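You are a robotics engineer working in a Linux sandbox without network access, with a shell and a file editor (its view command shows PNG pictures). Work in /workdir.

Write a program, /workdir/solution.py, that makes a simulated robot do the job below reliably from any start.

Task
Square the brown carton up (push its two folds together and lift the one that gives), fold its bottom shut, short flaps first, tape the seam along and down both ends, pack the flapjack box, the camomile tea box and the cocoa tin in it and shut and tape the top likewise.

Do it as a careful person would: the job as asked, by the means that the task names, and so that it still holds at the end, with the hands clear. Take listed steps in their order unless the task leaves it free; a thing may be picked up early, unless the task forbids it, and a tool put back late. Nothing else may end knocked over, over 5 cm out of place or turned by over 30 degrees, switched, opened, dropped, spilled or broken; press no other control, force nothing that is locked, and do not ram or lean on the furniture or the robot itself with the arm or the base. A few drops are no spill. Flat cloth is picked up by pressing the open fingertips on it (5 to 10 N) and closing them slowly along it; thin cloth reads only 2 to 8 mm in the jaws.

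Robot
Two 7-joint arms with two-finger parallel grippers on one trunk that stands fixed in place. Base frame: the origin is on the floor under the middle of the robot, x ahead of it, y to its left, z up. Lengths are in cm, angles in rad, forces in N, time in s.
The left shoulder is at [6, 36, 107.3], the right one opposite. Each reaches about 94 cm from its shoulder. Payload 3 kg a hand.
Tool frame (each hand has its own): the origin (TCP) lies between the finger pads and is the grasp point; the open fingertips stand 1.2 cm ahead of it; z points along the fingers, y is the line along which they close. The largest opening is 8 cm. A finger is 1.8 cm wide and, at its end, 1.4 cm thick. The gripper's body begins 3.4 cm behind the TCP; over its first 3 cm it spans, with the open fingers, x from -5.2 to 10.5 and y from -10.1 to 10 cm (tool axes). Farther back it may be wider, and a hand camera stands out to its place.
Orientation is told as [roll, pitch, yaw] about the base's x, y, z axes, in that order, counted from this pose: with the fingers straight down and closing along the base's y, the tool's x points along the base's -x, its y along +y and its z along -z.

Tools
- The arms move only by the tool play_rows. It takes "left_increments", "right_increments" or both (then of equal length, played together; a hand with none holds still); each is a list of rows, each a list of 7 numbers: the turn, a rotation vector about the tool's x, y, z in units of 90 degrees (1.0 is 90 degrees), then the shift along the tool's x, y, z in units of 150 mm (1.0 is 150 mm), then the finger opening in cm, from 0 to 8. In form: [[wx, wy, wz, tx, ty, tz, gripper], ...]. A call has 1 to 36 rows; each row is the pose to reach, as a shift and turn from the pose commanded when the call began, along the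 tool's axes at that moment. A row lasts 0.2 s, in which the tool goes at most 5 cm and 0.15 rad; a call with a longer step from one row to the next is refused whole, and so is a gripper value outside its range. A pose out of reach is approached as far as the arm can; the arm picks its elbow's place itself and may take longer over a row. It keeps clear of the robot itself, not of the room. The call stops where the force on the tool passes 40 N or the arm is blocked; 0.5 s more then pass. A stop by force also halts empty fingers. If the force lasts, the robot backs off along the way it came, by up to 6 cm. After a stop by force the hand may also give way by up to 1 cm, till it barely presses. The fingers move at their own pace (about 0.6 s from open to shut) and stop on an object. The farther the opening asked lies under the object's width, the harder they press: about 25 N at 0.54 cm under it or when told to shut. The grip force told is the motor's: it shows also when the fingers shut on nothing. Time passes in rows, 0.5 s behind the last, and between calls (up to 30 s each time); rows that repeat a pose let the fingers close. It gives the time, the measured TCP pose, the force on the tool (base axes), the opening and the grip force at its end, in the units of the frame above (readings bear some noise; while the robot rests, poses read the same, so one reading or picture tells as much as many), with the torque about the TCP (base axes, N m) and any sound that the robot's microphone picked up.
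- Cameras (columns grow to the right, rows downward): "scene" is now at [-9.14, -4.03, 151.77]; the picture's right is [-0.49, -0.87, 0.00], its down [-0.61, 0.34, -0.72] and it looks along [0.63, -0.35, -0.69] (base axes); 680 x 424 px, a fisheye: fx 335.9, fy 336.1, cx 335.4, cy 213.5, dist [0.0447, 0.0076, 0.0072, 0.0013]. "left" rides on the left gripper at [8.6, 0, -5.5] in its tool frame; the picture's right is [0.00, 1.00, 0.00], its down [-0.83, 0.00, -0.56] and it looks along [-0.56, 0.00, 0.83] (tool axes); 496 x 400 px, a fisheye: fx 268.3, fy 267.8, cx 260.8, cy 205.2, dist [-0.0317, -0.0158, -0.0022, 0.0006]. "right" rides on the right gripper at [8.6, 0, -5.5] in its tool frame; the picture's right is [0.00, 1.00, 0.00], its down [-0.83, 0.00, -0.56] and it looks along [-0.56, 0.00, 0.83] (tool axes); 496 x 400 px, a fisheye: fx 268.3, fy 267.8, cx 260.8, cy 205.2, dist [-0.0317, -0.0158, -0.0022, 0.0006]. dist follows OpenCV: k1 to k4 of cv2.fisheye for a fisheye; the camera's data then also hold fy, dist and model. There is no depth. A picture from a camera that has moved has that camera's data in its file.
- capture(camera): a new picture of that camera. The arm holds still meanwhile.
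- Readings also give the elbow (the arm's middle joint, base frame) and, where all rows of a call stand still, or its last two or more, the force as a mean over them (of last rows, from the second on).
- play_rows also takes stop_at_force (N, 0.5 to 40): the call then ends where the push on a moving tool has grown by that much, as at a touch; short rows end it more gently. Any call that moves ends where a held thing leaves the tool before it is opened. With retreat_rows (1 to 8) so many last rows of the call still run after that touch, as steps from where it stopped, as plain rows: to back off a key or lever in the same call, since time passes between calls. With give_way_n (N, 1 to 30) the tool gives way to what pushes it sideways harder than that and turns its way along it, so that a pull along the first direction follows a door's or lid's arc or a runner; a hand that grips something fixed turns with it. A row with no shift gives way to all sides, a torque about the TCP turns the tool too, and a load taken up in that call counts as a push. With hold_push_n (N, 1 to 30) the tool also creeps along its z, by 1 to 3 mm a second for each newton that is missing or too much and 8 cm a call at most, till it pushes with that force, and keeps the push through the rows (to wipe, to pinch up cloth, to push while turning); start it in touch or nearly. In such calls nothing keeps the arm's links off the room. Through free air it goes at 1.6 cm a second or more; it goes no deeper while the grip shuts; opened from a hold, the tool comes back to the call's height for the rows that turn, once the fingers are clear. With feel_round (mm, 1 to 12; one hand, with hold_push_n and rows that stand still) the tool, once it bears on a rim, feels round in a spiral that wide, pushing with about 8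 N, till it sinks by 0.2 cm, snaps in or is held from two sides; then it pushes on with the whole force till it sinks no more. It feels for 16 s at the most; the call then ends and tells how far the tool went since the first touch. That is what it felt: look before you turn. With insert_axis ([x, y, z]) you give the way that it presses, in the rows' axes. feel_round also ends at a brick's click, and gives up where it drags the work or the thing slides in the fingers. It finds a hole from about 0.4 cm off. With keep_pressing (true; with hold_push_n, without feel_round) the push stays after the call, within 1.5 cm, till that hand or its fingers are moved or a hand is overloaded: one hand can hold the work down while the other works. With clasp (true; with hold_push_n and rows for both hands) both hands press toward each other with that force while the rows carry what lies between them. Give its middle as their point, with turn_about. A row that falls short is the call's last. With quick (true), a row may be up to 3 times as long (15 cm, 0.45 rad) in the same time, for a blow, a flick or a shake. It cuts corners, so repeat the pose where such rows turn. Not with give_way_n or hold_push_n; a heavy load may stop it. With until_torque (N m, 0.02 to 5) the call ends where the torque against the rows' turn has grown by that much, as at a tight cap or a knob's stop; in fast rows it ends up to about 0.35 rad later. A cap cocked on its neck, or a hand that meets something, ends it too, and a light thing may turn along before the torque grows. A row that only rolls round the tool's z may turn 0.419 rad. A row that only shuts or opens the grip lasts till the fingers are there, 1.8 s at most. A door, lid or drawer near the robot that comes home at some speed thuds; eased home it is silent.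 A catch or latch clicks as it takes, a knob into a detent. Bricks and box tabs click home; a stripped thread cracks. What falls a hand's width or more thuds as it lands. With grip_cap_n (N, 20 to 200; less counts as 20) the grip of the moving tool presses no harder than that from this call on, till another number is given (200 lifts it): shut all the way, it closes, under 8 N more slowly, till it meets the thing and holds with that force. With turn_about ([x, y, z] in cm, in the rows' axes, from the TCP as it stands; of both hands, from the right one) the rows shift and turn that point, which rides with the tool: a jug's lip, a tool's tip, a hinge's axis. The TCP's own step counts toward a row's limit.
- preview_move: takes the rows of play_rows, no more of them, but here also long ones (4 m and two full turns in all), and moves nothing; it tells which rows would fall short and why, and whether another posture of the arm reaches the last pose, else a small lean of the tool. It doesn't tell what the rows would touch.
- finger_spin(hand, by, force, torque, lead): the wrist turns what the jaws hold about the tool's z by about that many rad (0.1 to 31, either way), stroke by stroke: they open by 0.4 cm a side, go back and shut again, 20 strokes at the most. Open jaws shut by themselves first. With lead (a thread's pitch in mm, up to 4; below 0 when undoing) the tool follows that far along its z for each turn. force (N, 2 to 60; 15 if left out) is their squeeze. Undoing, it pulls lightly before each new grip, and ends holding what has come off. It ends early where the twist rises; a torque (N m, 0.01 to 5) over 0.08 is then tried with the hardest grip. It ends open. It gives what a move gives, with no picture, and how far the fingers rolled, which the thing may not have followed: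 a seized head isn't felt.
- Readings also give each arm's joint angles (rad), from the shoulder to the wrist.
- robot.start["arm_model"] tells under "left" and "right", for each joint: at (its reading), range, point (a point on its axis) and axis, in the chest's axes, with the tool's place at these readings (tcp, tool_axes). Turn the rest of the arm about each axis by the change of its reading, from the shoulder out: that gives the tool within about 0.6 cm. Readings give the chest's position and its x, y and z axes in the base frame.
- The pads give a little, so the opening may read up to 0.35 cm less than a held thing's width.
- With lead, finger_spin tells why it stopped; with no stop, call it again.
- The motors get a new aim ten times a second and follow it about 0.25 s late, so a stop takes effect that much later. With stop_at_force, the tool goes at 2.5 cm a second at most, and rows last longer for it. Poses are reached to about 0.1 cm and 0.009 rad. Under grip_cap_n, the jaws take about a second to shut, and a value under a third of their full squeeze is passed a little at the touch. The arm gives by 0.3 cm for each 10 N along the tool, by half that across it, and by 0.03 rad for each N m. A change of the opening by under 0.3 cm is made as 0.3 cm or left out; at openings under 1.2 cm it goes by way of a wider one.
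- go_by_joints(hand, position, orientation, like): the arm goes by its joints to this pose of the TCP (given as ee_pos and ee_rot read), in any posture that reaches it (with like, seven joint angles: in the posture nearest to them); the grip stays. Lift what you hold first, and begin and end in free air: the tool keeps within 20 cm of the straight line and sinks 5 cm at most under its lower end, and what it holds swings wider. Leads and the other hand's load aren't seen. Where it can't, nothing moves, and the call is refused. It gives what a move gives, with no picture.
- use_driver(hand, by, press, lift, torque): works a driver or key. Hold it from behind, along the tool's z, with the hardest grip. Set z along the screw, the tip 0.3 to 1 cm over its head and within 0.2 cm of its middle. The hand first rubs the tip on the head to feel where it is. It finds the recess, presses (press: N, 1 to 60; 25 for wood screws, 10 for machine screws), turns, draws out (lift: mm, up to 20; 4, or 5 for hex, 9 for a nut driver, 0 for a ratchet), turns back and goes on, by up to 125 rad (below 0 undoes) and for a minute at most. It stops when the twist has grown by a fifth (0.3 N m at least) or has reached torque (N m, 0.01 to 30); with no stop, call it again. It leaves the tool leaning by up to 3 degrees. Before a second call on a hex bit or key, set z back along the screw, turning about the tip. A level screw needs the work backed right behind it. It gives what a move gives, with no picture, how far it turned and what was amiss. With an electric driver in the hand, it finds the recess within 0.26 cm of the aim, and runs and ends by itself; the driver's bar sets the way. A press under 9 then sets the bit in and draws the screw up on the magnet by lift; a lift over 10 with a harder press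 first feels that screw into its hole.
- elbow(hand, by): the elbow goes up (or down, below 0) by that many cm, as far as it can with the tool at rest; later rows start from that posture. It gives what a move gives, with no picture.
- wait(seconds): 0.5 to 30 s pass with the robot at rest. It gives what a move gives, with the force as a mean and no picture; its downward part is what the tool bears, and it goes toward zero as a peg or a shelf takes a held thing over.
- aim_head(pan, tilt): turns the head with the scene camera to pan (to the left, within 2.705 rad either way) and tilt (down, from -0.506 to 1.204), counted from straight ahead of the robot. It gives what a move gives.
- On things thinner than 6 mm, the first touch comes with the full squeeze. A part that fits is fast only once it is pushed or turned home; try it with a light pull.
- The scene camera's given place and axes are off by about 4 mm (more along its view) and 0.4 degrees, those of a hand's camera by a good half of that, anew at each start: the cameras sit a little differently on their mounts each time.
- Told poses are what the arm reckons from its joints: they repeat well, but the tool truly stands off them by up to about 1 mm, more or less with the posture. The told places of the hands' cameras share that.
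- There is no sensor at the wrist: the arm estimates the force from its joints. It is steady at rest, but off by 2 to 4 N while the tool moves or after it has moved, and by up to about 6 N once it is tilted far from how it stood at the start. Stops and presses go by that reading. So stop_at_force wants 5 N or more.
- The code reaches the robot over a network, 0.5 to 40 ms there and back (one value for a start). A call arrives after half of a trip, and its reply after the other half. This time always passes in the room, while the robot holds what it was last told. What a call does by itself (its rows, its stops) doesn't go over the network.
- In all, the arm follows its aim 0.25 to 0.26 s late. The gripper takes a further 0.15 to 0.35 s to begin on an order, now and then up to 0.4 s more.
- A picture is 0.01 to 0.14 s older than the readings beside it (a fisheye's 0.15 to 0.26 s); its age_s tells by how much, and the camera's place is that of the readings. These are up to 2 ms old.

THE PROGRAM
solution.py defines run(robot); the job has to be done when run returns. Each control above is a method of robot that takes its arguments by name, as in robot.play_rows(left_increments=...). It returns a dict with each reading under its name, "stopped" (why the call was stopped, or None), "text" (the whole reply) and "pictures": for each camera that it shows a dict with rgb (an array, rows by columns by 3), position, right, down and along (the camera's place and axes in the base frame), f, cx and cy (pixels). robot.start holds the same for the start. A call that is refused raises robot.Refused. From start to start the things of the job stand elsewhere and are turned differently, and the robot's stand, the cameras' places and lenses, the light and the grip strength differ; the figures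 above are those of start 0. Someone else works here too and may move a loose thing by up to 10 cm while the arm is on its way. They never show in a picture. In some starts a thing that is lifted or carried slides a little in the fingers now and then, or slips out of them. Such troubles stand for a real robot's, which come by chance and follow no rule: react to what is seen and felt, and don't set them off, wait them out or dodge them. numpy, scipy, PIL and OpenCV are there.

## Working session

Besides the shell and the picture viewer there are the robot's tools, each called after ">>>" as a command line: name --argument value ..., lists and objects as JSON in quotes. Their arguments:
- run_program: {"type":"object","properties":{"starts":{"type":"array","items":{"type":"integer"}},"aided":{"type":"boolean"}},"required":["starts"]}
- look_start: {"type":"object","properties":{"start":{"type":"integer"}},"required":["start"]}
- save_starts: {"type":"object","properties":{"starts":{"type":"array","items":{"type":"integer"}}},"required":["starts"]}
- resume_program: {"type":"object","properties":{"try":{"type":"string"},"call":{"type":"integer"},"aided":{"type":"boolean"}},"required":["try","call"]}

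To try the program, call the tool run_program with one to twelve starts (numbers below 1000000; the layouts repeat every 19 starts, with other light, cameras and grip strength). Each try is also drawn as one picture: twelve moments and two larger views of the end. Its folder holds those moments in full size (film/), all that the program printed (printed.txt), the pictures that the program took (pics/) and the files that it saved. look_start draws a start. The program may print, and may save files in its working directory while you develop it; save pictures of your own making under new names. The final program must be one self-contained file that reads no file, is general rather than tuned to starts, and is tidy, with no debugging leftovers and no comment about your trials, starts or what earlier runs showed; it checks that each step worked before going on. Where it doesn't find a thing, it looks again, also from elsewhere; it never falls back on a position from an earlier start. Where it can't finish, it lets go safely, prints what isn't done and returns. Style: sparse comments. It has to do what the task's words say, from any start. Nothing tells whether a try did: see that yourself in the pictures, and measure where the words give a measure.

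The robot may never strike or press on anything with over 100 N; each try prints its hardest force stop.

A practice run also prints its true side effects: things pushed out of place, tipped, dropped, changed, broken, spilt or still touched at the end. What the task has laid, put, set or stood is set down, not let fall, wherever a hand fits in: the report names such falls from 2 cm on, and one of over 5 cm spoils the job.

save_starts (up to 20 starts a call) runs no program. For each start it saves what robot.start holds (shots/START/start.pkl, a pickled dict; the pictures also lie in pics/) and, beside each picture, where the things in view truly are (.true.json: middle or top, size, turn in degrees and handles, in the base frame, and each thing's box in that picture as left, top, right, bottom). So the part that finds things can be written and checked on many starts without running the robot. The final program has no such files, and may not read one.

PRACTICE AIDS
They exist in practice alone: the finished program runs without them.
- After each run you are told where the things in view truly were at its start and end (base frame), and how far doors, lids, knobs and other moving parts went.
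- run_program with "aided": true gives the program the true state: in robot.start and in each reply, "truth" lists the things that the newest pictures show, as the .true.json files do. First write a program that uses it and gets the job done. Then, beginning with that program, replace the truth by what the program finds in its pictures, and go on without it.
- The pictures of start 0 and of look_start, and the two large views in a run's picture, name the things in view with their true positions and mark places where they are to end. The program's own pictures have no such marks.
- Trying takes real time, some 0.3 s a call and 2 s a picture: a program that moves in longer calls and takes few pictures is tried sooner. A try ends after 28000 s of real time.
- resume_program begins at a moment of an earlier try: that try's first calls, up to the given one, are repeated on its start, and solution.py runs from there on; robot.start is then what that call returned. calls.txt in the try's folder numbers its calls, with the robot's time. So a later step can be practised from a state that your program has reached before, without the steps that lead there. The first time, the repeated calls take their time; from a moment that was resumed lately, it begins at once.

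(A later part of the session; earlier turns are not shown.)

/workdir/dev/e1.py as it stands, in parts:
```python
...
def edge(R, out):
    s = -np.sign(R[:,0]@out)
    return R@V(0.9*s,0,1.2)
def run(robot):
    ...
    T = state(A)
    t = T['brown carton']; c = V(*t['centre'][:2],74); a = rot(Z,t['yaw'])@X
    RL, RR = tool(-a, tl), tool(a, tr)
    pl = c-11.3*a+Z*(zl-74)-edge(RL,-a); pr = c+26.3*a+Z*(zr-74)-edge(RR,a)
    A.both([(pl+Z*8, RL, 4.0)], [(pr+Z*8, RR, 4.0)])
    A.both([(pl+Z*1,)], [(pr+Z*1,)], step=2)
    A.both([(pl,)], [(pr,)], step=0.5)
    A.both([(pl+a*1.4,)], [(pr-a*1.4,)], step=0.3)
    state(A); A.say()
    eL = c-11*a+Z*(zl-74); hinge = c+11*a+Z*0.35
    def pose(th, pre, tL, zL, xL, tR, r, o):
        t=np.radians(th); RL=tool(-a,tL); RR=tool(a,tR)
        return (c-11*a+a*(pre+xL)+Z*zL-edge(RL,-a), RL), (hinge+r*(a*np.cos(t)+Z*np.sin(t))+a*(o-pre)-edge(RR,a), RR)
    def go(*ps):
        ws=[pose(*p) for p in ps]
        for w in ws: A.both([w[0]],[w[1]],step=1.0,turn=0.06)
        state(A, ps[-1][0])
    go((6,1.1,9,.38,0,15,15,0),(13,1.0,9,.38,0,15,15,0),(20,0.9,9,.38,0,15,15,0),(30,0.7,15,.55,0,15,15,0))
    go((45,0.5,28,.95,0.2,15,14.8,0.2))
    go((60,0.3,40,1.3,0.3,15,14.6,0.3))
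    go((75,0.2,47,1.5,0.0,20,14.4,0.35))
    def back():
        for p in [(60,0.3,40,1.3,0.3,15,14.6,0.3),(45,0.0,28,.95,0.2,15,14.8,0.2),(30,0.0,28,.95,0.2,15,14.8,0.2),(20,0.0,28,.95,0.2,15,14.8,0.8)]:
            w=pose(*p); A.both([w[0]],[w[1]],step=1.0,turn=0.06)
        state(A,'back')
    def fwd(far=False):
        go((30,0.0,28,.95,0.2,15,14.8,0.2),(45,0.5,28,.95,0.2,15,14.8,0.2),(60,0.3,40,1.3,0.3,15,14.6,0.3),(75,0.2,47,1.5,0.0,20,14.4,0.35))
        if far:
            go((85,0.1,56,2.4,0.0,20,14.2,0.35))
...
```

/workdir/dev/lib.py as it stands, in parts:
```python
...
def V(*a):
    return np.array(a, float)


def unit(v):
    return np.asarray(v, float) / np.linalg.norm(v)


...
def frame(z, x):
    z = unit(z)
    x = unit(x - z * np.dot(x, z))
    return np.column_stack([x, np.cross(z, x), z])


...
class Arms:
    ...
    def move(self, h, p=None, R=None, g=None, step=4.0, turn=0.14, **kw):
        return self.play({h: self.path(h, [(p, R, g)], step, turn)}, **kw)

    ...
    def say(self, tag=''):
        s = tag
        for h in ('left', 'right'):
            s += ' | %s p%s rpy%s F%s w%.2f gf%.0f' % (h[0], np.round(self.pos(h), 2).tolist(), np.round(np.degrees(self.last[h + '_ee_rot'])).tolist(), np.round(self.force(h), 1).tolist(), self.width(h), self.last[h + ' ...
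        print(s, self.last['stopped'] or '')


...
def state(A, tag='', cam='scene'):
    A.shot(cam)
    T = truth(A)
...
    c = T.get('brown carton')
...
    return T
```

>>> run_program --starts '[1]' --aided true

```text
start 1: the program ran to its end; ended at 120 s after 71 calls; force stops 0; side effects: welcome carton left is still touched; picture: runs/014_start1/film.png
truly, at the start (base frame, cm): brown carton middle [66.6, -15.1, 74.2], turned -87.0 degrees; flapjack box middle [71.8, 6.3, 76.1], turned 152.0 degrees; brown carton inside top [61.7, -15.3, 81.8], turned -87.0 degrees; camomile tea box middle [86.4, 13.5, 76.4], turned -152.0 degrees; cocoa tin middle [60.6, 16.3, 76.8], turned 78.0 degrees; brown carton back bottom flap middle [58.1, -30.5, 75.1], turned to 0.0 degrees (shut 90.0, open 0.0); brown carton back wall middle [67.5, -30.0, 75.1], turned to 178.0 degrees (shut 90.0, open 0.0); brown carton front bottom flap middle [57.3, -15.6, 74.2], turned to 0.0 degrees (shut 90.0, open 0.0); brown carton back top flap middle [76.8, -29.5, 75.1], turned to 0.0 degrees (shut 90.0, open 0.0); brown carton left bottom flap middle [57.5, -12.0, 74.8], turned to 0.0 degrees (shut 90.0, open 0.0); brown carton left wall middle [66.4, -11.5, 74.8], turned to 2.0 degrees (shut 90.0, open 0.0); brown carton front top flap middle [76.0, -14.5, 74.2], turned to 0.0 degrees (shut 90.0, open 0.0); brown carton left top flap middle [75.4, -11.0, 74.8], turned to 0.0 degrees (shut 90.0, open 0.0); red tape gun middle [81.9, -57.9, 76.9], turned 28.0 degrees
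truly, at the end (base frame, cm): brown carton middle [66.1, -20.2, 74.2], turned -88.0 degrees; flapjack box middle [71.8, 6.4, 76.1], turned 152.0 degrees; brown carton inside top [61.1, -20.4, 81.8], turned -88.0 degrees; camomile tea box middle [86.4, 13.5, 76.4], turned -152.0 degrees; cocoa tin middle [60.6, 16.3, 76.8], turned 78.0 degrees; brown carton left wall middle [65.9, -15.6, 78.3], turned to 30.3 degrees (shut 90.0, open 0.0); brown carton left bottom flap middle [57.0, -15.9, 78.3], turned to 0.0 degrees (shut 90.0, open 0.0); brown carton left top flap middle [74.9, -15.3, 78.3], turned to 0.0 degrees (shut 90.0, open 0.0); brown carton right bottom flap middle [57.7, -38.1, 78.0], turned to -0.0 degrees (shut 90.0, open 0.0); brown carton back wall middle [66.6, -33.1, 82.1], turned to 149.7 degrees (shut 90.0, open 0.0); brown carton front bottom flap middle [56.7, -20.5, 74.2], turned to 0.1 degrees (shut 90.0, open 0.0); brown carton front top flap middle [75.5, -19.9, 74.2], turned to 0.1 degrees (shut 90.0, open 0.0); brown carton back bottom flap middle [57.2, -33.5, 82.1], turned to 0.0 degrees (shut 90.0, open 0.0); brown carton back top flap middle [75.9, -32.8, 82.1], turned to 0.0 degrees (shut 90.0, open 0.0); red tape gun middle [81.9, -57.9, 76.9], turned 28.0 degrees; carton leaflet middle [105.5, -16.2, 87.3], turned -94.0 degrees
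truly, parts that move: brown carton back bottom flap turns from 90 (shut) to 0 (open) degrees: 0 at the start, 0 to 0 on the way, 0 at the end; brown carton back wall turns from 90 (shut) to 0 (open) degrees: 178 at the start, 77 to 178 on the way, 149.7 at the end; brown carton front bottom flap turns from 90 (shut) to 0 (open) degrees: 0 at the start, 0 to 0.1 on the way, 0.1 at the end; brown carton back top flap turns from 90 (shut) to 0 (open) degrees: 0 at the start, 0 to 0 on the way, 0 at the end; brown carton left bottom flap turns from 90 (shut) to 0 (open) degrees: 0 at the start, 0 to 0 on the way, 0 at the end; brown carton left wall turns from 90 (shut) to 0 (open) degrees: 2 at the start, 2 to 103 on the way, 30.3 at the end; brown carton front top flap turns from 90 (shut) to 0 (open) degrees: 0 at the start, 0 to 0.1 on the way, 0.1 at the end; brown carton left top flap turns from 90 (shut) to 0 (open) degrees: 0 at the start, 0 to 0 on the way, 0 at the end
 lw=2 ([66.0, -20.3, 74.2], -88.0, 0) FL [-0.3  1.8 -0.6] FR [-1.2  3.1 -1.2]
 lw=2 ([66.2, -20.4, 74.2], -88.0, 0) FL [-2.4 20.5  4.2] FR [  1.  -17.6  -0.2]
 | l p[65.88, -8.37, 75.42] rpy[0.0, 8.0, 92.0] F[-2.4, 20.5, 4.2] w3.99 gf0 | r p[66.92, -47.42, 75.95] rpy[0.0, 14.0, -88.0] F[1.0, -17.6, -0.2] w3.99 gf0 
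30 lw=32 ([66.1, -20.4, 74.2], -88.0, 0) FL [-0.6 12.3  0.6] FR [  0.7 -12.2   0.9]
45 lw=47 ([66.1, -20.5, 74.4], -88.0, 1) FL [-0.3  9.8 -0.2] FR [-1.5 -8.7  2.9]
60 lw=62 rw=62 ([66.1, -20.5, 74.6], -88.0, 2) FL [-1.9  9.1 -1.8] FR [-0.1 -4.2  4.6]
75 lw=77 rw=77 ([66.0, -20.4, 74.8], -88.0, 3) FL [-1.5  6.7  0.1] FR [-0.6 -5.5  8.6]
back lw=25 ([66.0, -20.4, 74.4], -88.0, 1) FL [-0.7  3.2  0.9] FR [-0.6  1.  -0.9]
75 lw=77 rw=77 ([66.0, -20.3, 74.8], -88.0, 3) FL [-1.8  6.3 -1.2] FR [-0.9 -4.1 10.3]
back lw=25 ([66.0, -20.5, 74.4], -88.0, 1) FL [-1.2  3.4  1.3] FR [-0.6  3.  -0.3]
75 lw=74 rw=74 ([66.1, -20.4, 74.2], -88.0, 0) FL [-2.5  7.1  1.3] FR [-0.4 -4.7  9.7]
held lw=74 rw=74 ([66.1, -20.4, 74.2], -88.0, 0) FL [-2.5  7.1  1.3] FR [-0.4 -4.7  9.7]
back lw=28 ([66.0, -20.2, 74.2], -88.0, 0) FL [-1.2  2.7  1.4] FR [ 0.2  0.7 -0.1]
rest lw=28 ([66.0, -20.2, 74.2], -88.0, 0) FL [-1.2  2.7  1.4] FR [ 0.2  0.7 -0.1]
75 lw=74 rw=74 ([66.1, -20.3, 74.2], -88.0, 0) FL [-2.1  8.1  1.7] FR [ 1.9 -4.3  8. ]
85 lw=83 rw=83 ([66.1, -20.3, 74.2], -88.0, 0) FL [-3.6  9.9  1.9] FR [-0.2 -5.5 11.1]
95 lw=93 ([66.1, -20.3, 74.2], -88.0, 0) FL [-2.9  9.7  1.3] FR [-2.7 -3.2 20.4]
103 lw=103 ([66.2, -20.7, 74.2], -88.0, 0) FL [-0.7  6.8  9.8] FR [-2.1  4.1 22. ]
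back lw=30 ([66.1, -20.2, 74.2], -88.0, 0) FL [-1.9  3.4  1. ] FR [-0.2 -0.5  0.5]
```

```bash
cd /workdir
python3 - <<'EOF'
s=open('dev/e1.py').read()
i=s.index("    def back():")
s=s[:i]+'''    go((85,0.1,56,2.4,0.0,20,14.2,0.35),(92,0.1,61,2.9,-0.3,20,14.1,0.35))
    A.move('left', A.p['left']-a*3+Z*5); T=state(A,'left off')
    b = np.cross(Z,a)
    t = T['brown carton']; c = V(*t['centre'][:2],74)
    h = c-11*a-5.2*b+Z*6.5
    def fp(phi, r, yaw):
        d = -b*np.cos(np.radians(phi))+a*np.sin(np.radians(phi)); n = -a*np.cos(np.radians(phi))-b*np.sin(np.radians(phi))
        z = unit(a*np.cos(np.radians(yaw))+b*np.sin(np.radians(yaw))-Z*0.25)
        return h+d*r+n*1.4-z*1.2, frame(z, Z), 0.0
    p,R,g = fp(-10,5,10)
    A.move('left', p+Z*10, R, 0.0); A.move('left', p); state(A,'ready')
    for phi,yaw in [(10,10),(30,15),(50,22),(70,32),(90,45),(100,50),(110,52)]:
        A.move('left', *fp(phi,4.5,yaw), step=1.0); state(A,phi)
    for phi,yaw in [(90,45),(70,32),(50,22),(30,15),(0,10)]:
        A.move('left', *fp(phi,4.5,yaw), step=1.0); state(A,phi)
    for phi,yaw in [(30,15),(50,22),(70,32),(90,45),(105,50)]:
        A.move('left', *fp(phi,4.5,yaw), step=1.0)
    A.move('right', A.p['right']+Z*1.0+a*0.5,step=0.3); state(A,'r')
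    A.move('right', A.p['right']+Z*0.5+a*3,step=0.3); state(A,'r')
    for phi,yaw in [(90,45),(70,32),(50,22),(30,15),(0,10)]:
        A.move('left', *fp(phi,4.5,yaw), step=1.0); state(A,phi)
'''
s=s.replace("    state(A); A.say()\n","").replace("    go((45,0.5,28,.95,0.2,15,14.8,0.2))\n    go((60,0.3,40,1.3,0.3,15,14.6,0.3))\n    go((75","    go((45,0.5,28,.95,0.2,15,14.8,0.2),(60,0.3,40,1.3,0.3,15,14.6,0.3),(75")
open('dev/e1.py','w').write(s)
EOF
cat dev/lib.py dev/e1.py > solution.py
```

```text
(no output)
```

>>> run_program --starts '[1]' --aided true

```text
start 1: the program ran to its end; ended at 59 s after 71 calls; force stops 0; side effects: none; picture: runs/015_start1/film.png
truly, at the start (base frame, cm): brown carton middle [66.6, -15.1, 74.2], turned -87.0 degrees; flapjack box middle [71.8, 6.3, 76.1], turned 152.0 degrees; brown carton inside top [61.7, -15.3, 81.8], turned -87.0 degrees; camomile tea box middle [86.4, 13.5, 76.4], turned -152.0 degrees; cocoa tin middle [60.6, 16.3, 76.8], turned 78.0 degrees; brown carton back bottom flap middle [58.1, -30.5, 75.1], turned to 0.0 degrees (shut 90.0, open 0.0); brown carton back wall middle [67.5, -30.0, 75.1], turned to 178.0 degrees (shut 90.0, open 0.0); brown carton front bottom flap middle [57.3, -15.6, 74.2], turned to 0.0 degrees (shut 90.0, open 0.0); brown carton back top flap middle [76.8, -29.5, 75.1], turned to 0.0 degrees (shut 90.0, open 0.0); brown carton left bottom flap middle [57.5, -12.0, 74.8], turned to 0.0 degrees (shut 90.0, open 0.0); brown carton left wall middle [66.4, -11.5, 74.8], turned to 2.0 degrees (shut 90.0, open 0.0); brown carton front top flap middle [76.0, -14.5, 74.2], turned to 0.0 degrees (shut 90.0, open 0.0); brown carton left top flap middle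 [75.4, -11.0, 74.8], turned to 0.0 degrees (shut 90.0, open 0.0); red tape gun middle [81.9, -57.9, 76.9], turned 28.0 degrees
truly, at the end (base frame, cm): brown carton middle [67.4, -20.7, 74.2], turned -94.0 degrees; flapjack box middle [71.8, 6.3, 76.1], turned 152.0 degrees; brown carton inside top [62.5, -20.3, 82.0], turned -94.0 degrees; camomile tea box middle [86.4, 13.5, 76.4], turned -152.0 degrees; cocoa tin middle [61.2, 16.5, 76.8], turned 83.0 degrees; brown carton left bottom flap middle [60.6, -12.6, 81.8], turned to 53.0 degrees (shut 90.0, open 0.0); brown carton right wall middle [66.5, -32.4, 81.9], turned to 85.8 degrees (shut 90.0, open 0.0); brown carton right top flap middle [75.5, -33.1, 81.8], turned to -0.0 degrees (shut 90.0, open 0.0); brown carton left wall middle [68.3, -10.1, 81.9], turned to 85.8 degrees (shut 90.0, open 0.0); brown carton right bottom flap middle [57.6, -31.7, 82.0], turned to -0.0 degrees (shut 90.0, open 0.0); brown carton back wall middle [67.4, -21.8, 89.6], turned to 94.2 degrees (shut 90.0, open 0.0); brown carton front bottom flap middle [58.0, -20.0, 74.2], turned to -1.4 degrees (shut 90.0, open 0.0); brown carton back top flap middle [76.8, -22.5, 89.5], turned to 0.0 degrees (shut 90.0, open 0.0); brown carton back bottom flap middle [58.1, -21.1, 89.5], turned to 1.6 degrees (shut 90.0, open 0.0); brown carton left top flap middle [77.2, -10.8, 81.8], turned to 0.0 degrees (shut 90.0, open 0.0); brown carton front top flap middle [76.7, -21.5, 74.2], turned to 0.5 degrees (shut 90.0, open 0.0)
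truly, parts that move: brown carton back bottom flap turns from 90 (shut) to 0 (open) degrees: 0 at the start, 0 to 4.1 on the way, 1.6 at the end; brown carton back wall turns from 90 (shut) to 0 (open) degrees: 178 at the start, 88.6 to 178 on the way, 94.2 at the end; brown carton front bottom flap turns from 90 (shut) to 0 (open) degrees: 0 at the start, -1.4 to 0.1 on the way, -1.4 at the end; brown carton back top flap turns from 90 (shut) to 0 (open) degrees: 0 at the start, 0 to 0 on the way, 0 at the end; brown carton left bottom flap turns from 90 (shut) to 0 (open) degrees: 0 at the start, 0 to 75 on the way, 53 at the end; brown carton left wall turns from 90 (shut) to 0 (open) degrees: 2 at the start, 2 to 91.4 on the way, 85.8 at the end; brown carton front top flap turns from 90 (shut) to 0 (open) degrees: 0 at the start, 0 to 0.5 on the way, 0.5 at the end; brown carton left top flap turns from 90 (shut) to 0 (open) degrees: 0 at the start, 0 to 0 on the way, 0 at the end
.   80.8] [ 57.6 -12.6  80.7] 6 ['n: row 2 (row 2: joint 5 at its end (1 is at the shoulder); short by 0.7 cm and 0.105 rad)']
90 bbf=2 lbf=72 lw=91 ([66.2, -20.2, 74.2], -88.0, 0) FL [-7.6  7.9  1.9] FR [ 2.2 -1.5 16.7]
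SHORT left [ 59.1 -13.3  80.8] [ 57.6 -12.6  80.7] 11 ['n: row 1 (row 1: joint 5 at its end (1 is at the shoulder); short by 0.8 cm and 0.087 rad)']
100 bbf=2 lbf=72 lw=91 ([66.2, -20.2, 74.2], -89.0, 0) FL [-8.7  9.6  0.9] FR [ 2.7 -1.9 17.7]
SHORT left [ 59.9 -13.3  80.8] [ 58.1 -12.6  80.6] 11 ['n: row 1 (row 1: joint 5 at its end (1 is at the shoulder); short by 0.4 cm and 0.052 rad)']
110 bbf=4 lbf=75 lw=91 ([66.4, -20.2, 74.2], -89.0, 0) FL [-8.2  6.5  0.4] FR [ 2.2  0.9 16.8]
SHORT left [ 58.3 -13.   80.8] [ 58.1 -12.8  80.6] 3 ['n: row 1 (row 1: joint 2, 5 at its end (1 is at the shoulder); short by 0.5 cm and 0.052 rad)']
90 bbf=4 lbf=73 lw=91 ([66.5, -20.2, 74.2], -90.0, 0) FL [-7.   8.2  0.4] FR [ 0.9  2.7 17.8]
70 bbf=2 lbf=60 lw=91 ([66.5, -20.2, 74.2], -90.0, 0) FL [-4.6  7.7 -1.2] FR [ 0.4  1.2 17.5]
50 bbf=2 lbf=43 lw=91 ([66.5, -20.2, 74.2], -90.0, 0) FL [-3.2  7.5  0.8] FR [ 0.3  1.3 17.1]
30 bbf=2 lbf=39 lw=91 ([66.5, -20.2, 74.2], -90.0, 0) FL [-3.8  5.2  0.5] FR [-0.9  1.2 17.6]
0 bbf=2 lbf=39 lw=91 ([66.5, -20.2, 74.2], -90.0, 0) FL [-2.2  6.9  2.2] FR [ 0.3  1.2 17. ]
SHORT left [ 58.3 -13.   80.8] [ 57.9 -12.6  80.8] 6 ['n: row 2 (row 2: joint 5 at its end (1 is at the shoulder); short by 0.7 cm and 0.105 rad)']
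SHORT left [ 59.5 -13.3  80.8] [ 57.9 -12.6  80.8] 11 ['n: row 1 (row 1: joint 5 at its end (1 is at the shoulder); short by 0.8 cm and 0.087 rad)']
r bbf=2 lbf=64 lw=90 ([66.9, -20.3, 74.2], -92.0, 0) FL [-4.2  8.7  0.6] FR [-0.4 -0.3 -1. ]
r bbf=2 lbf=53 lw=86 rw=86 ([67.3, -20.7, 74.2], -94.0, 0) FL [-2.6  6.5  0.6] FR [-0.9  0.7 -1.6]
SHORT left [ 58.3 -13.   80.8] [ 58.  -12.7  80.8] 5 ['n: row 1 (row 1: joint 5 at its end (1 is at the shoulder); short by 0.5 cm and 0.087 rad)']
90 bbf=2 fbf=-1 lbf=53 lw=86 rw=86 ([67.4, -20.7, 74.2], -94.0, 1) FL [-3.9  7.   1.5] FR [-0.8  0.4 -1.9]
70 bbf=2 fbf=-1 lbf=53 lw=86 rw=86 ([67.4, -20.7, 74.2], -94.0, 1) FL [-3.3  5.6  1.8] FR [-0.8  0.4 -1.7]
50 bbf=2 fbf=-1 lbf=53 lw=86 rw=86 ([67.4, -20.7, 74.2], -94.0, 1) FL [-2.5  6.7  0.9] FR [-0.8  0.6 -1.6]
30 bbf=2 fbf=-1 lbf=53 lw=86 rw=86 ([67.4, -20.7, 74.2], -94.0, 1) FL [-3.5  5.8 -0.4] FR [-0.6  0.4 -1.5]
0 bbf=2 fbf=-1 lbf=53 lw=86 rw=86 ([67.4, -20.7, 74.2], -94.0, 1) FL [-3.2  5.1  0.9] FR [-0.5  1.1 -1.2]
```

```bash
cd /workdir; ls; ls dev; cat dev/lib.py
```

```text
dev
pics
runs
shots
solution.py
start0
e1.py
e2.py
lib.py
off.py
tile.py
import numpy as np
import cv2
from scipy.spatial.transform import Rotation as Rot

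R0 = np.diag([-1.0, 1.0, -1.0])
X, Y, Z = np.eye(3)


def V(*a):
    return np.array(a, float)


def unit(v):
    return np.asarray(v, float) / np.linalg.norm(v)


def rot(axis, deg):
    return Rot.from_rotvec(unit(axis) * np.radians(deg)).as_matrix()


def rpy_to_mat(r):
    return Rot.from_euler('xyz', r).as_matrix() @ R0


def mat_to_rpy(R):
    return Rot.from_matrix(R @ R0.T).as_euler('xyz')


def down(yaw=0.0):
    return rot(Z, yaw) @ R0


def frame(z, x):
    z = unit(z)
    x = unit(x - z * np.dot(x, z))
    return np.column_stack([x, np.cross(z, x), z])


def angle_between(Ra, Rb):
    return np.linalg.norm(Rot.from_matrix(Ra.T @ Rb).as_rotvec())


class Arms:
    def __init__(self, robot):
        self.robot = robot
        self.last = robot.start
        self.p, self.R, self.g = {}, {}, {}
        for h in ('left', 'right'):
            self.sync(h)
            self.g[h] = 8.0 if self.last[h + '_grip_force'] < 3 and self.width(h) > 7.8 else (0.0 if self.last[h + '_grip_force'] > 5 else self.width(h))

    def pos(self, h):
        return np.array(self.last[h + '_ee_pos'], float)

    def ori(self, h):
        return rpy_to_mat(self.last[h + '_ee_rot'])

    def force(self, h):
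        return np.array(self.last[h + '_contact_force'], float)

    def width(self, h):
        return self.last[h + '_width']

    def joints(self, h):
        return np.array(self.last[h + '_joint angles'], float)

    def sync(self, h):
        self.p[h], self.R[h] = self.pos(h), self.ori(h)

    def row(self, h, p, R, g):
        w = Rot.from_matrix(self.R[h].T @ R).as_rotvec() / (np.pi / 2)
        t = self.R[h].T @ (p - self.p[h]) / 15.0
        return [float(v) for v in (*w, *t, g)]

    def play(self, paths, **kw):
        n = max(len(v) for v in paths.values())
        paths = {h: list(v) + [v[-1]] * (n - len(v)) for h, v in paths.items()}
        for i in range(0, n, 36):
            args = {h + '_increments': [self.row(h, *s) for s in v[i:i + 36]] for h, v in paths.items()}
            self.last = self.robot.play_rows(**args, **kw)
            for h, v in paths.items():
                self.p[h], self.R[h], self.g[h] = v[i:i + 36][-1]
            if self.last['stopped']:
                for h in paths:
                    self.sync(h)
                return self.last['stopped']
            for h in paths:
                if h + ' hand out of reach' in self.last['text']:
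                    print('SHORT', h, np.round(self.p[h], 1), np.round(self.pos(h), 1), round(np.degrees(angle_between(self.ori(h), self.R[h]))), [l[55:] for l in self.last['text'].split('\n') if 'out of reach' in l])
                    self.sync(h)
        return None

    def path(self, h, ways, step=4.0, turn=0.14):
        p0, Ra, g0 = self.p[h], self.R[h], self.g[h]
        out = []
        for w in ways:
            p1, Rb, g1 = (list(w) + [None, None])[:3]
            p1 = p0 if p1 is None else np.array(p1, float)
            Rb = Ra if Rb is None else Rb
            g1 = g0 if g1 is None else g1
            rv = Rot.from_matrix(Ra.T @ Rb).as_rotvec()
            n = int(max(1, np.ceil(np.linalg.norm(p1 - p0) / step), np.ceil(np.linalg.norm(rv) / turn)))
            for k in range(1, n + 1):
                out.append((p0 + (p1 - p0) * k / n, Ra @ Rot.from_rotvec(rv * k / n).as_matrix(), g1))
            p0, Ra, g0 = p1, Rb, g1
        return out

    def move(self, h, p=None, R=None, g=None, step=4.0, turn=0.14, **kw):
        return self.play({h: self.path(h, [(p, R, g)], step, turn)}, **kw)

    def via(self, h, ways, step=4.0, turn=0.14, **kw):
        return self.play({h: self.path(h, ways, step, turn)}, **kw)

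    def both(self, left, right, step=4.0, turn=0.14, **kw):
        return self.play({'left': self.path('left', left, step, turn), 'right': self.path('right', right, step, turn)}, **kw)

    def grip(self, h, g, **kw):
        return self.play({h: [(self.p[h], self.R[h], g)]}, **kw)

    def jump(self, h, p, R, like=None):
        kw = {} if like is None else {'like': [float(v) for v in like]}
        self.last = self.robot.go_by_joints(hand=h, position=[float(v) for v in p], orientation=[float(v) for v in mat_to_rpy(R)], **kw)
        self.sync(h)

    def shot(self, cam):
        self.last = {**self.last, **self.robot.capture(camera=cam)}
        return self.last['pictures'][cam]

    def say(self, tag=''):
        s = tag
        for h in ('left', 'right'):
            s += ' | %s p%s rpy%s F%s w%.2f gf%.0f' % (h[0], np.round(self.pos(h), 2).tolist(), np.round(np.degrees(self.last[h + '_ee_rot'])).tolist(), np.round(self.force(h), 1).tolist(), self.width(h), self.last[h + '_grip_force'])
        print(s, self.last['stopped'] or '')


CAM_IN_TOOL = V(8.6, 0, -5.5)
CAM_AXES = np.column_stack([V(0, 1, 0), unit(V(-0.8265, 0, -0.563)), unit(V(-0.563, 0, 0.8265))])


def look_pose(eye, target, up_hint):
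    along = unit(np.array(target, float) - eye)
    dn = unit(up_hint - along * np.dot(up_hint, along))
    C = np.column_stack([np.cross(dn, along), dn, along])
    R = C @ CAM_AXES.T
    return np.array(eye, float) - R @ CAM_IN_TOOL, R


def truth(A, robot=None):
    return {t['name'].replace('brown carton ', ''): t for t in A.last.get('truth', [])}


def project(pic, P):
    d = np.asarray(P, float) - pic['position']
    x, y, z = d @ pic['right'], d @ pic['down'], d @ pic['along']
    r = np.hypot(x, y) + 1e-9
    t = np.arctan2(r, z)
    k = pic['dist']
    tc = np.minimum(t, 1.45)
    s = t * (1 + k[0] * tc ** 2 + k[1] * tc ** 4 + k[2] * tc ** 6 + k[3] * tc ** 8) / r
    return np.stack([pic['f'] * x * s + pic['cx'], pic['fy'] * y * s + pic['cy']], -1)


def rays(pic, uv):
    uv = np.asarray(uv, float)
    x, y = (uv[..., 0] - pic['cx']) / pic['f'], (uv[..., 1] - pic['cy']) / pic['fy']
    rd = np.hypot(x, y) + 1e-9
    k, t = pic['dist'], rd
    for _ in range(8):
        t = rd / (1 + k[0] * t ** 2 + k[1] * t ** 4 + k[2] * t ** 6 + k[3] * t ** 8)
    s = np.sin(t) / rd
    return (x * s)[..., None] * pic['right'] + (y * s)[..., None] * pic['down'] + np.cos(t)[..., None] * pic['along']


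def on_plane(pic, uv, point, normal=Z):
    d = rays(pic, uv)
    t = np.dot(np.asarray(point, float) - pic['position'], normal) / (d @ normal)
    return pic['position'] + d * t[..., None]


def rectify(pic, origin, a, b, size_a, size_b, res):
    i, j = np.meshgrid(np.arange(0, size_a, res), np.arange(0, size_b, res))
    uv = project(pic, origin + i[..., None] * a + j[..., None] * b).astype(np.float32)
    return cv2.remap(pic['rgb'], uv[..., 0], uv[..., 1], cv2.INTER_LINEAR)


def state(A, tag='', cam='scene'):
    A.shot(cam)
    T = truth(A)
    s = ' '.join('%s=%.0f' % (''.join(w[0] for w in k.split()), t['now']) for k, t in sorted(T.items()) if 'now' in t and (abs(t['now']) > 1 and k != 'back wall' or k == 'back wall' and 'left wall' not in T))
    c = T.get('brown carton')
    print(tag, s, (c['centre'], c['yaw'], c['tilt']) if c else '', 'FL', np.round(A.force('left'), 1), 'FR', np.round(A.force('right'), 1))
    return T
```

```bash
cd /workdir; cat dev/e1.py; cat dev/off.py; cat dev/tile.py; ls runs; ls shots/1; ls shots/1/pics; cat shots/1/pics/000_scene.true.json | head -150
```

```text
def tool(out, tilt, cam_out=False):
    t=np.radians(tilt)
    return frame(-Z*np.cos(t)-out*np.sin(t), out if cam_out else -out)
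def edge(R, out):
    s = -np.sign(R[:,0]@out)
    return R@V(0.9*s,0,1.2)
def run(robot):
    A = Arms(robot)
    robot.aim_head(pan=-0.25, tilt=0.72)
    c = V(66.6,-15.1,74); a = rot(Z,-87)@X
    m = c+7.5*a
    A.both([(V(55,20,105),)], [(m+Z*10, down(3), 8.0)])
    A.move('right', m+Z*3)
    A.move('right', m+Z*2.15, step=0.3)
    z = A.p['right'][2]
    A.move('right', V(66,-28,z), down(0), step=1.5)
    A.move('right', V(60,-50,100))
    tl, zl, tr, zr = (9,74.38,15,74.87)
    T = state(A)
    t = T['brown carton']; c = V(*t['centre'][:2],74); a = rot(Z,t['yaw'])@X
    RL, RR = tool(-a, tl), tool(a, tr)
    pl = c-11.3*a+Z*(zl-74)-edge(RL,-a); pr = c+26.3*a+Z*(zr-74)-edge(RR,a)
    A.both([(pl+Z*8, RL, 4.0)], [(pr+Z*8, RR, 4.0)])
    A.both([(pl+Z*1,)], [(pr+Z*1,)], step=2)
    A.both([(pl,)], [(pr,)], step=0.5)
    A.both([(pl+a*1.4,)], [(pr-a*1.4,)], step=0.3)
    eL = c-11*a+Z*(zl-74); hinge = c+11*a+Z*0.35
    def pose(th, pre, tL, zL, xL, tR, r, o):
        t=np.radians(th); RL=tool(-a,tL); RR=tool(a,tR)
        return (c-11*a+a*(pre+xL)+Z*zL-edge(RL,-a), RL), (hinge+r*(a*np.cos(t)+Z*np.sin(t))+a*(o-pre)-edge(RR,a), RR)
    def go(*ps):
        ws=[pose(*p) for p in ps]
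        for w in ws: A.both([w[0]],[w[1]],step=1.0,turn=0.06)
        state(A, ps[-1][0])
    go((6,1.1,9,.38,0,15,15,0),(13,1.0,9,.38,0,15,15,0),(20,0.9,9,.38,0,15,15,0),(30,0.7,15,.55,0,15,15,0))
    go((45,0.5,28,.95,0.2,15,14.8,0.2),(60,0.3,40,1.3,0.3,15,14.6,0.3),(75,0.2,47,1.5,0.0,20,14.4,0.35))
    go((85,0.1,56,2.4,0.0,20,14.2,0.35),(92,0.1,61,2.9,-0.3,20,14.1,0.35))
    A.move('left', A.p['left']-a*3+Z*5); T=state(A,'left off')
    b = np.cross(Z,a)
    t = T['brown carton']; c = V(*t['centre'][:2],74)
    h = c-11*a-5.2*b+Z*6.5
    def fp(phi, r, yaw):
        d = -b*np.cos(np.radians(phi))+a*np.sin(np.radians(phi)); n = -a*np.cos(np.radians(phi))-b*np.sin(np.radians(phi))
        z = unit(a*np.cos(np.radians(yaw))+b*np.sin(np.radians(yaw))-Z*0.25)
        return h+d*r+n*1.4-z*1.2, frame(z, Z), 0.0
    p,R,g = fp(-10,5,10)
    A.move('left', p+Z*10, R, 0.0); A.move('left', p); state(A,'ready')
    for phi,yaw in [(10,10),(30,15),(50,22),(70,32),(90,45),(100,50),(110,52)]:
        A.move('left', *fp(phi,4.5,yaw), step=1.0); state(A,phi)
    for phi,yaw in [(90,45),(70,32),(50,22),(30,15),(0,10)]:
        A.move('left', *fp(phi,4.5,yaw), step=1.0); state(A,phi)
    for phi,yaw in [(30,15),(50,22),(70,32),(90,45),(105,50)]:
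        A.move('left', *fp(phi,4.5,yaw), step=1.0)
    A.move('right', A.p['right']+Z*1.0+a*0.5,step=0.3); state(A,'r')
    A.move('right', A.p['right']+Z*0.5+a*3,step=0.3); state(A,'r')
    for phi,yaw in [(90,45),(70,32),(50,22),(30,15),(0,10)]:
        A.move('left', *fp(phi,4.5,yaw), step=1.0); state(A,phi)
import json, sys, glob
sys.path.insert(0, '/workdir/dev')
from lib import *
from PIL import Image, ImageDraw
def load(f):
    f=f.replace('.png','')
    d=json.load(open(f+'.json'))
    for k in ('position','right','down','along','dist'): d[k]=np.array(d[k],float)
    d['rgb']=np.array(Image.open(f+'.png').convert('RGB'))
    return d
def grid(im, a0, b0, res, step=1, lab=2):
    im=Image.fromarray(im); D=ImageDraw.Draw(im,'RGBA')
    for k in range(int(np.ceil(a0)), int(a0+im.width*res)+1):
        if k%step==0:
            D.line([((k-a0)/res,0),((k-a0)/res,im.height)],fill=(0,255,255,110 if k%5==0 else 40))
            if k%lab==0: D.text(((k-a0)/res+2,0),str(k),fill=(255,255,0))
    for k in range(int(np.ceil(b0)), int(b0+im.height*res)+1):
        if k%step==0:
            D.line([(0,(k-b0)/res),(im.width,(k-b0)/res)],fill=(0,255,255,110 if k%5==0 else 40))
            if k%lab==0: D.text((0,(k-b0)/res+1),str(k),fill=(255,255,0))
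    return np.array(im)
def save(im,f='/tmp/a.png'): Image.fromarray(im).save(f)
import sys
from PIL import Image, ImageDraw
# usage: tile.py out cols scale files...
out, cols, sc = sys.argv[1], int(sys.argv[2]), float(sys.argv[3])
ims=[]
for f in sys.argv[4:]:
    crop=None
    if '@' in f:
        f,c=f.split('@'); crop=tuple(int(v) for v in c.split(','))
    im=Image.open(f).convert('RGB')
    if crop: im=im.crop(crop)
    im=im.resize((int(im.width*sc),int(im.height*sc)),Image.LANCZOS)
    ImageDraw.Draw(im).text((3,3),f.split('/')[-1],fill=(255,255,0))
    ims.append(im)
w=max(i.width for i in ims); h=max(i.height for i in ims)
M=Image.new('RGB',(w*cols,h*((len(ims)+cols-1)//cols)))
for i,im in enumerate(ims): M.paste(im,((i%cols)*w,(i//cols)*h))
M.save(out)
002_start0
003_start0
004_start0
005_start0
006_start0
007_start0
008_start0
008_start1
008_start2
008_start3
008_start4
008_start5
008_start6
008_start7
008_start8
008_start9
009_start1
010_start1
011_start1
012_start1
013_start1
014_start1
015_start1
pics
start.pkl
000_left.json
000_left.png
000_left.true.json
000_right.json
000_right.png
000_right.true.json
000_scene.json
000_scene.png
000_scene.true.json
{"time_s": 0.0, "things": [{"name": "brown carton", "centre": [66.6, -15.1, 74.2], "size": [22.0, 11.1, 0.4], "yaw": -87.0, "tilt": 0, "foot_top_z": [74.0, 74.3]}, {"name": "flapjack box", "centre": [71.8, 6.3, 76.1], "size": [13.0, 4.6, 4.2], "yaw": 152.0, "tilt": 0, "foot_top_z": [74.0, 78.2], "box": [193, 214, 223, 254]}, {"name": "brown carton inside", "top": [61.7, -15.3, 81.8], "size": [20.8, 13.8], "yaw": -87.0}, {"name": "camomile tea box", "centre": [86.4, 13.5, 76.4], "size": [11.0, 5.2, 4.8], "yaw": -152.0, "tilt": 0, "foot_top_z": [74.0, 78.8], "box": [167, 195, 198, 226]}, {"name": "cocoa tin",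 "centre": [60.6, 16.3, 76.8], "size": [5.4, 5.4, 5.6], "yaw": 78.0, "tilt": 0, "foot_top_z": [74.0, 79.6], "box": [169, 254, 193, 281]}, {"name": "brown carton back bottom flap", "centre": [58.1, -30.5, 75.1], "handles": [[55.3, -34.3, 75.1]], "moves": "turns", "axis": [0.06, -1.0, 0.0], "pivot": [61.9, -30.3, 75.1], "now": 0.0, "shut_open": [90.0, 0.0], "box": [295, 211, 367, 249]}, {"name": "brown carton back wall", "centre": [67.5, -30.0, 75.1], "moves": "turns", "axis": [-1.0, -0.06, 0.0], "pivot": [68.1, -41.0, 74.9], "now": 178.0, "shut_open": [90.0, 0.0], "box": [280, 191, 355, 233]}, {"name": "brown carton front bottom flap", "centre": [57.3, -15.6, 74.2], "handles": [[54.1, -12.2, 74.2]], "moves": "turns", "axis": [-0.06, 1.0, 0.0], "pivot": [61.1, -15.4, 74.2], "now": 0.0, "shut_open": [90.0, 0.0], "box": [257, 234, 323, 270]}, {"name": "brown carton back top flap", "centre": [76.8, -29.5, 75.1], "handles": [[79.8, -29.3, 75.1]], "moves": "turns", "axis": [-0.06, 1.0, 0.0], "pivot": [73.0, -29.7, 75.1], "now": 0.0, "shut_open": [90.0, 0.0], "box": [274, 179, 338, 211]}, {"name": "brown carton left bottom flap", "centre": [57.5, -12.0, 74.8], "handles": [[54.6, -14.6, 74.9]], "moves": "turns", "axis": [0.06, -1.0, 0.03], "pivot": [61.3, -11.8, 74.8], "now": 0.0, "shut_open": [90.0, 0.0], "box": [249, 233, 301, 268]}, {"name": "brown carton left wall", "centre": [66.4, -11.5, 74.8], "moves": "turns", "axis": [-1.0, -0.06, 0.0], "pivot": [66.9, -19.0, 74.9], "now": 2.0, "shut_open": [90.0, 0.0], "box": [239, 212, 294, 251]}, {"name": "brown carton front top flap", "centre": [76.0, -14.5, 74.2], "handles": [[79.0, -14.4, 74.2]], "moves": "turns", "axis": [0.06, -1.0, 0.0], "pivot": [72.2, -14.7, 74.2], "now": 0.0, "shut_open": [90.0, 0.0]}, {"name": "brown carton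 left top flap", "centre": [75.4, -11.0, 74.8], "handles": [[78.4, -10.9, 74.8]], "moves": "turns", "axis": [-0.06, 1.0, -0.03], "pivot": [71.6, -11.3, 74.8], "now": 0.0, "shut_open": [90.0, 0.0], "box": [235, 199, 280, 227]}, {"name": "red tape gun", "centre": [81.9, -57.9, 76.9], "size": [30.7, 12.5, 5.8], "yaw": 28.0, "tilt": 0, "foot_top_z": [74.0, 79.8], "handles": [[74.4, -63.8, 76.9]], "box": [346, 141, 409, 180]}]}
```

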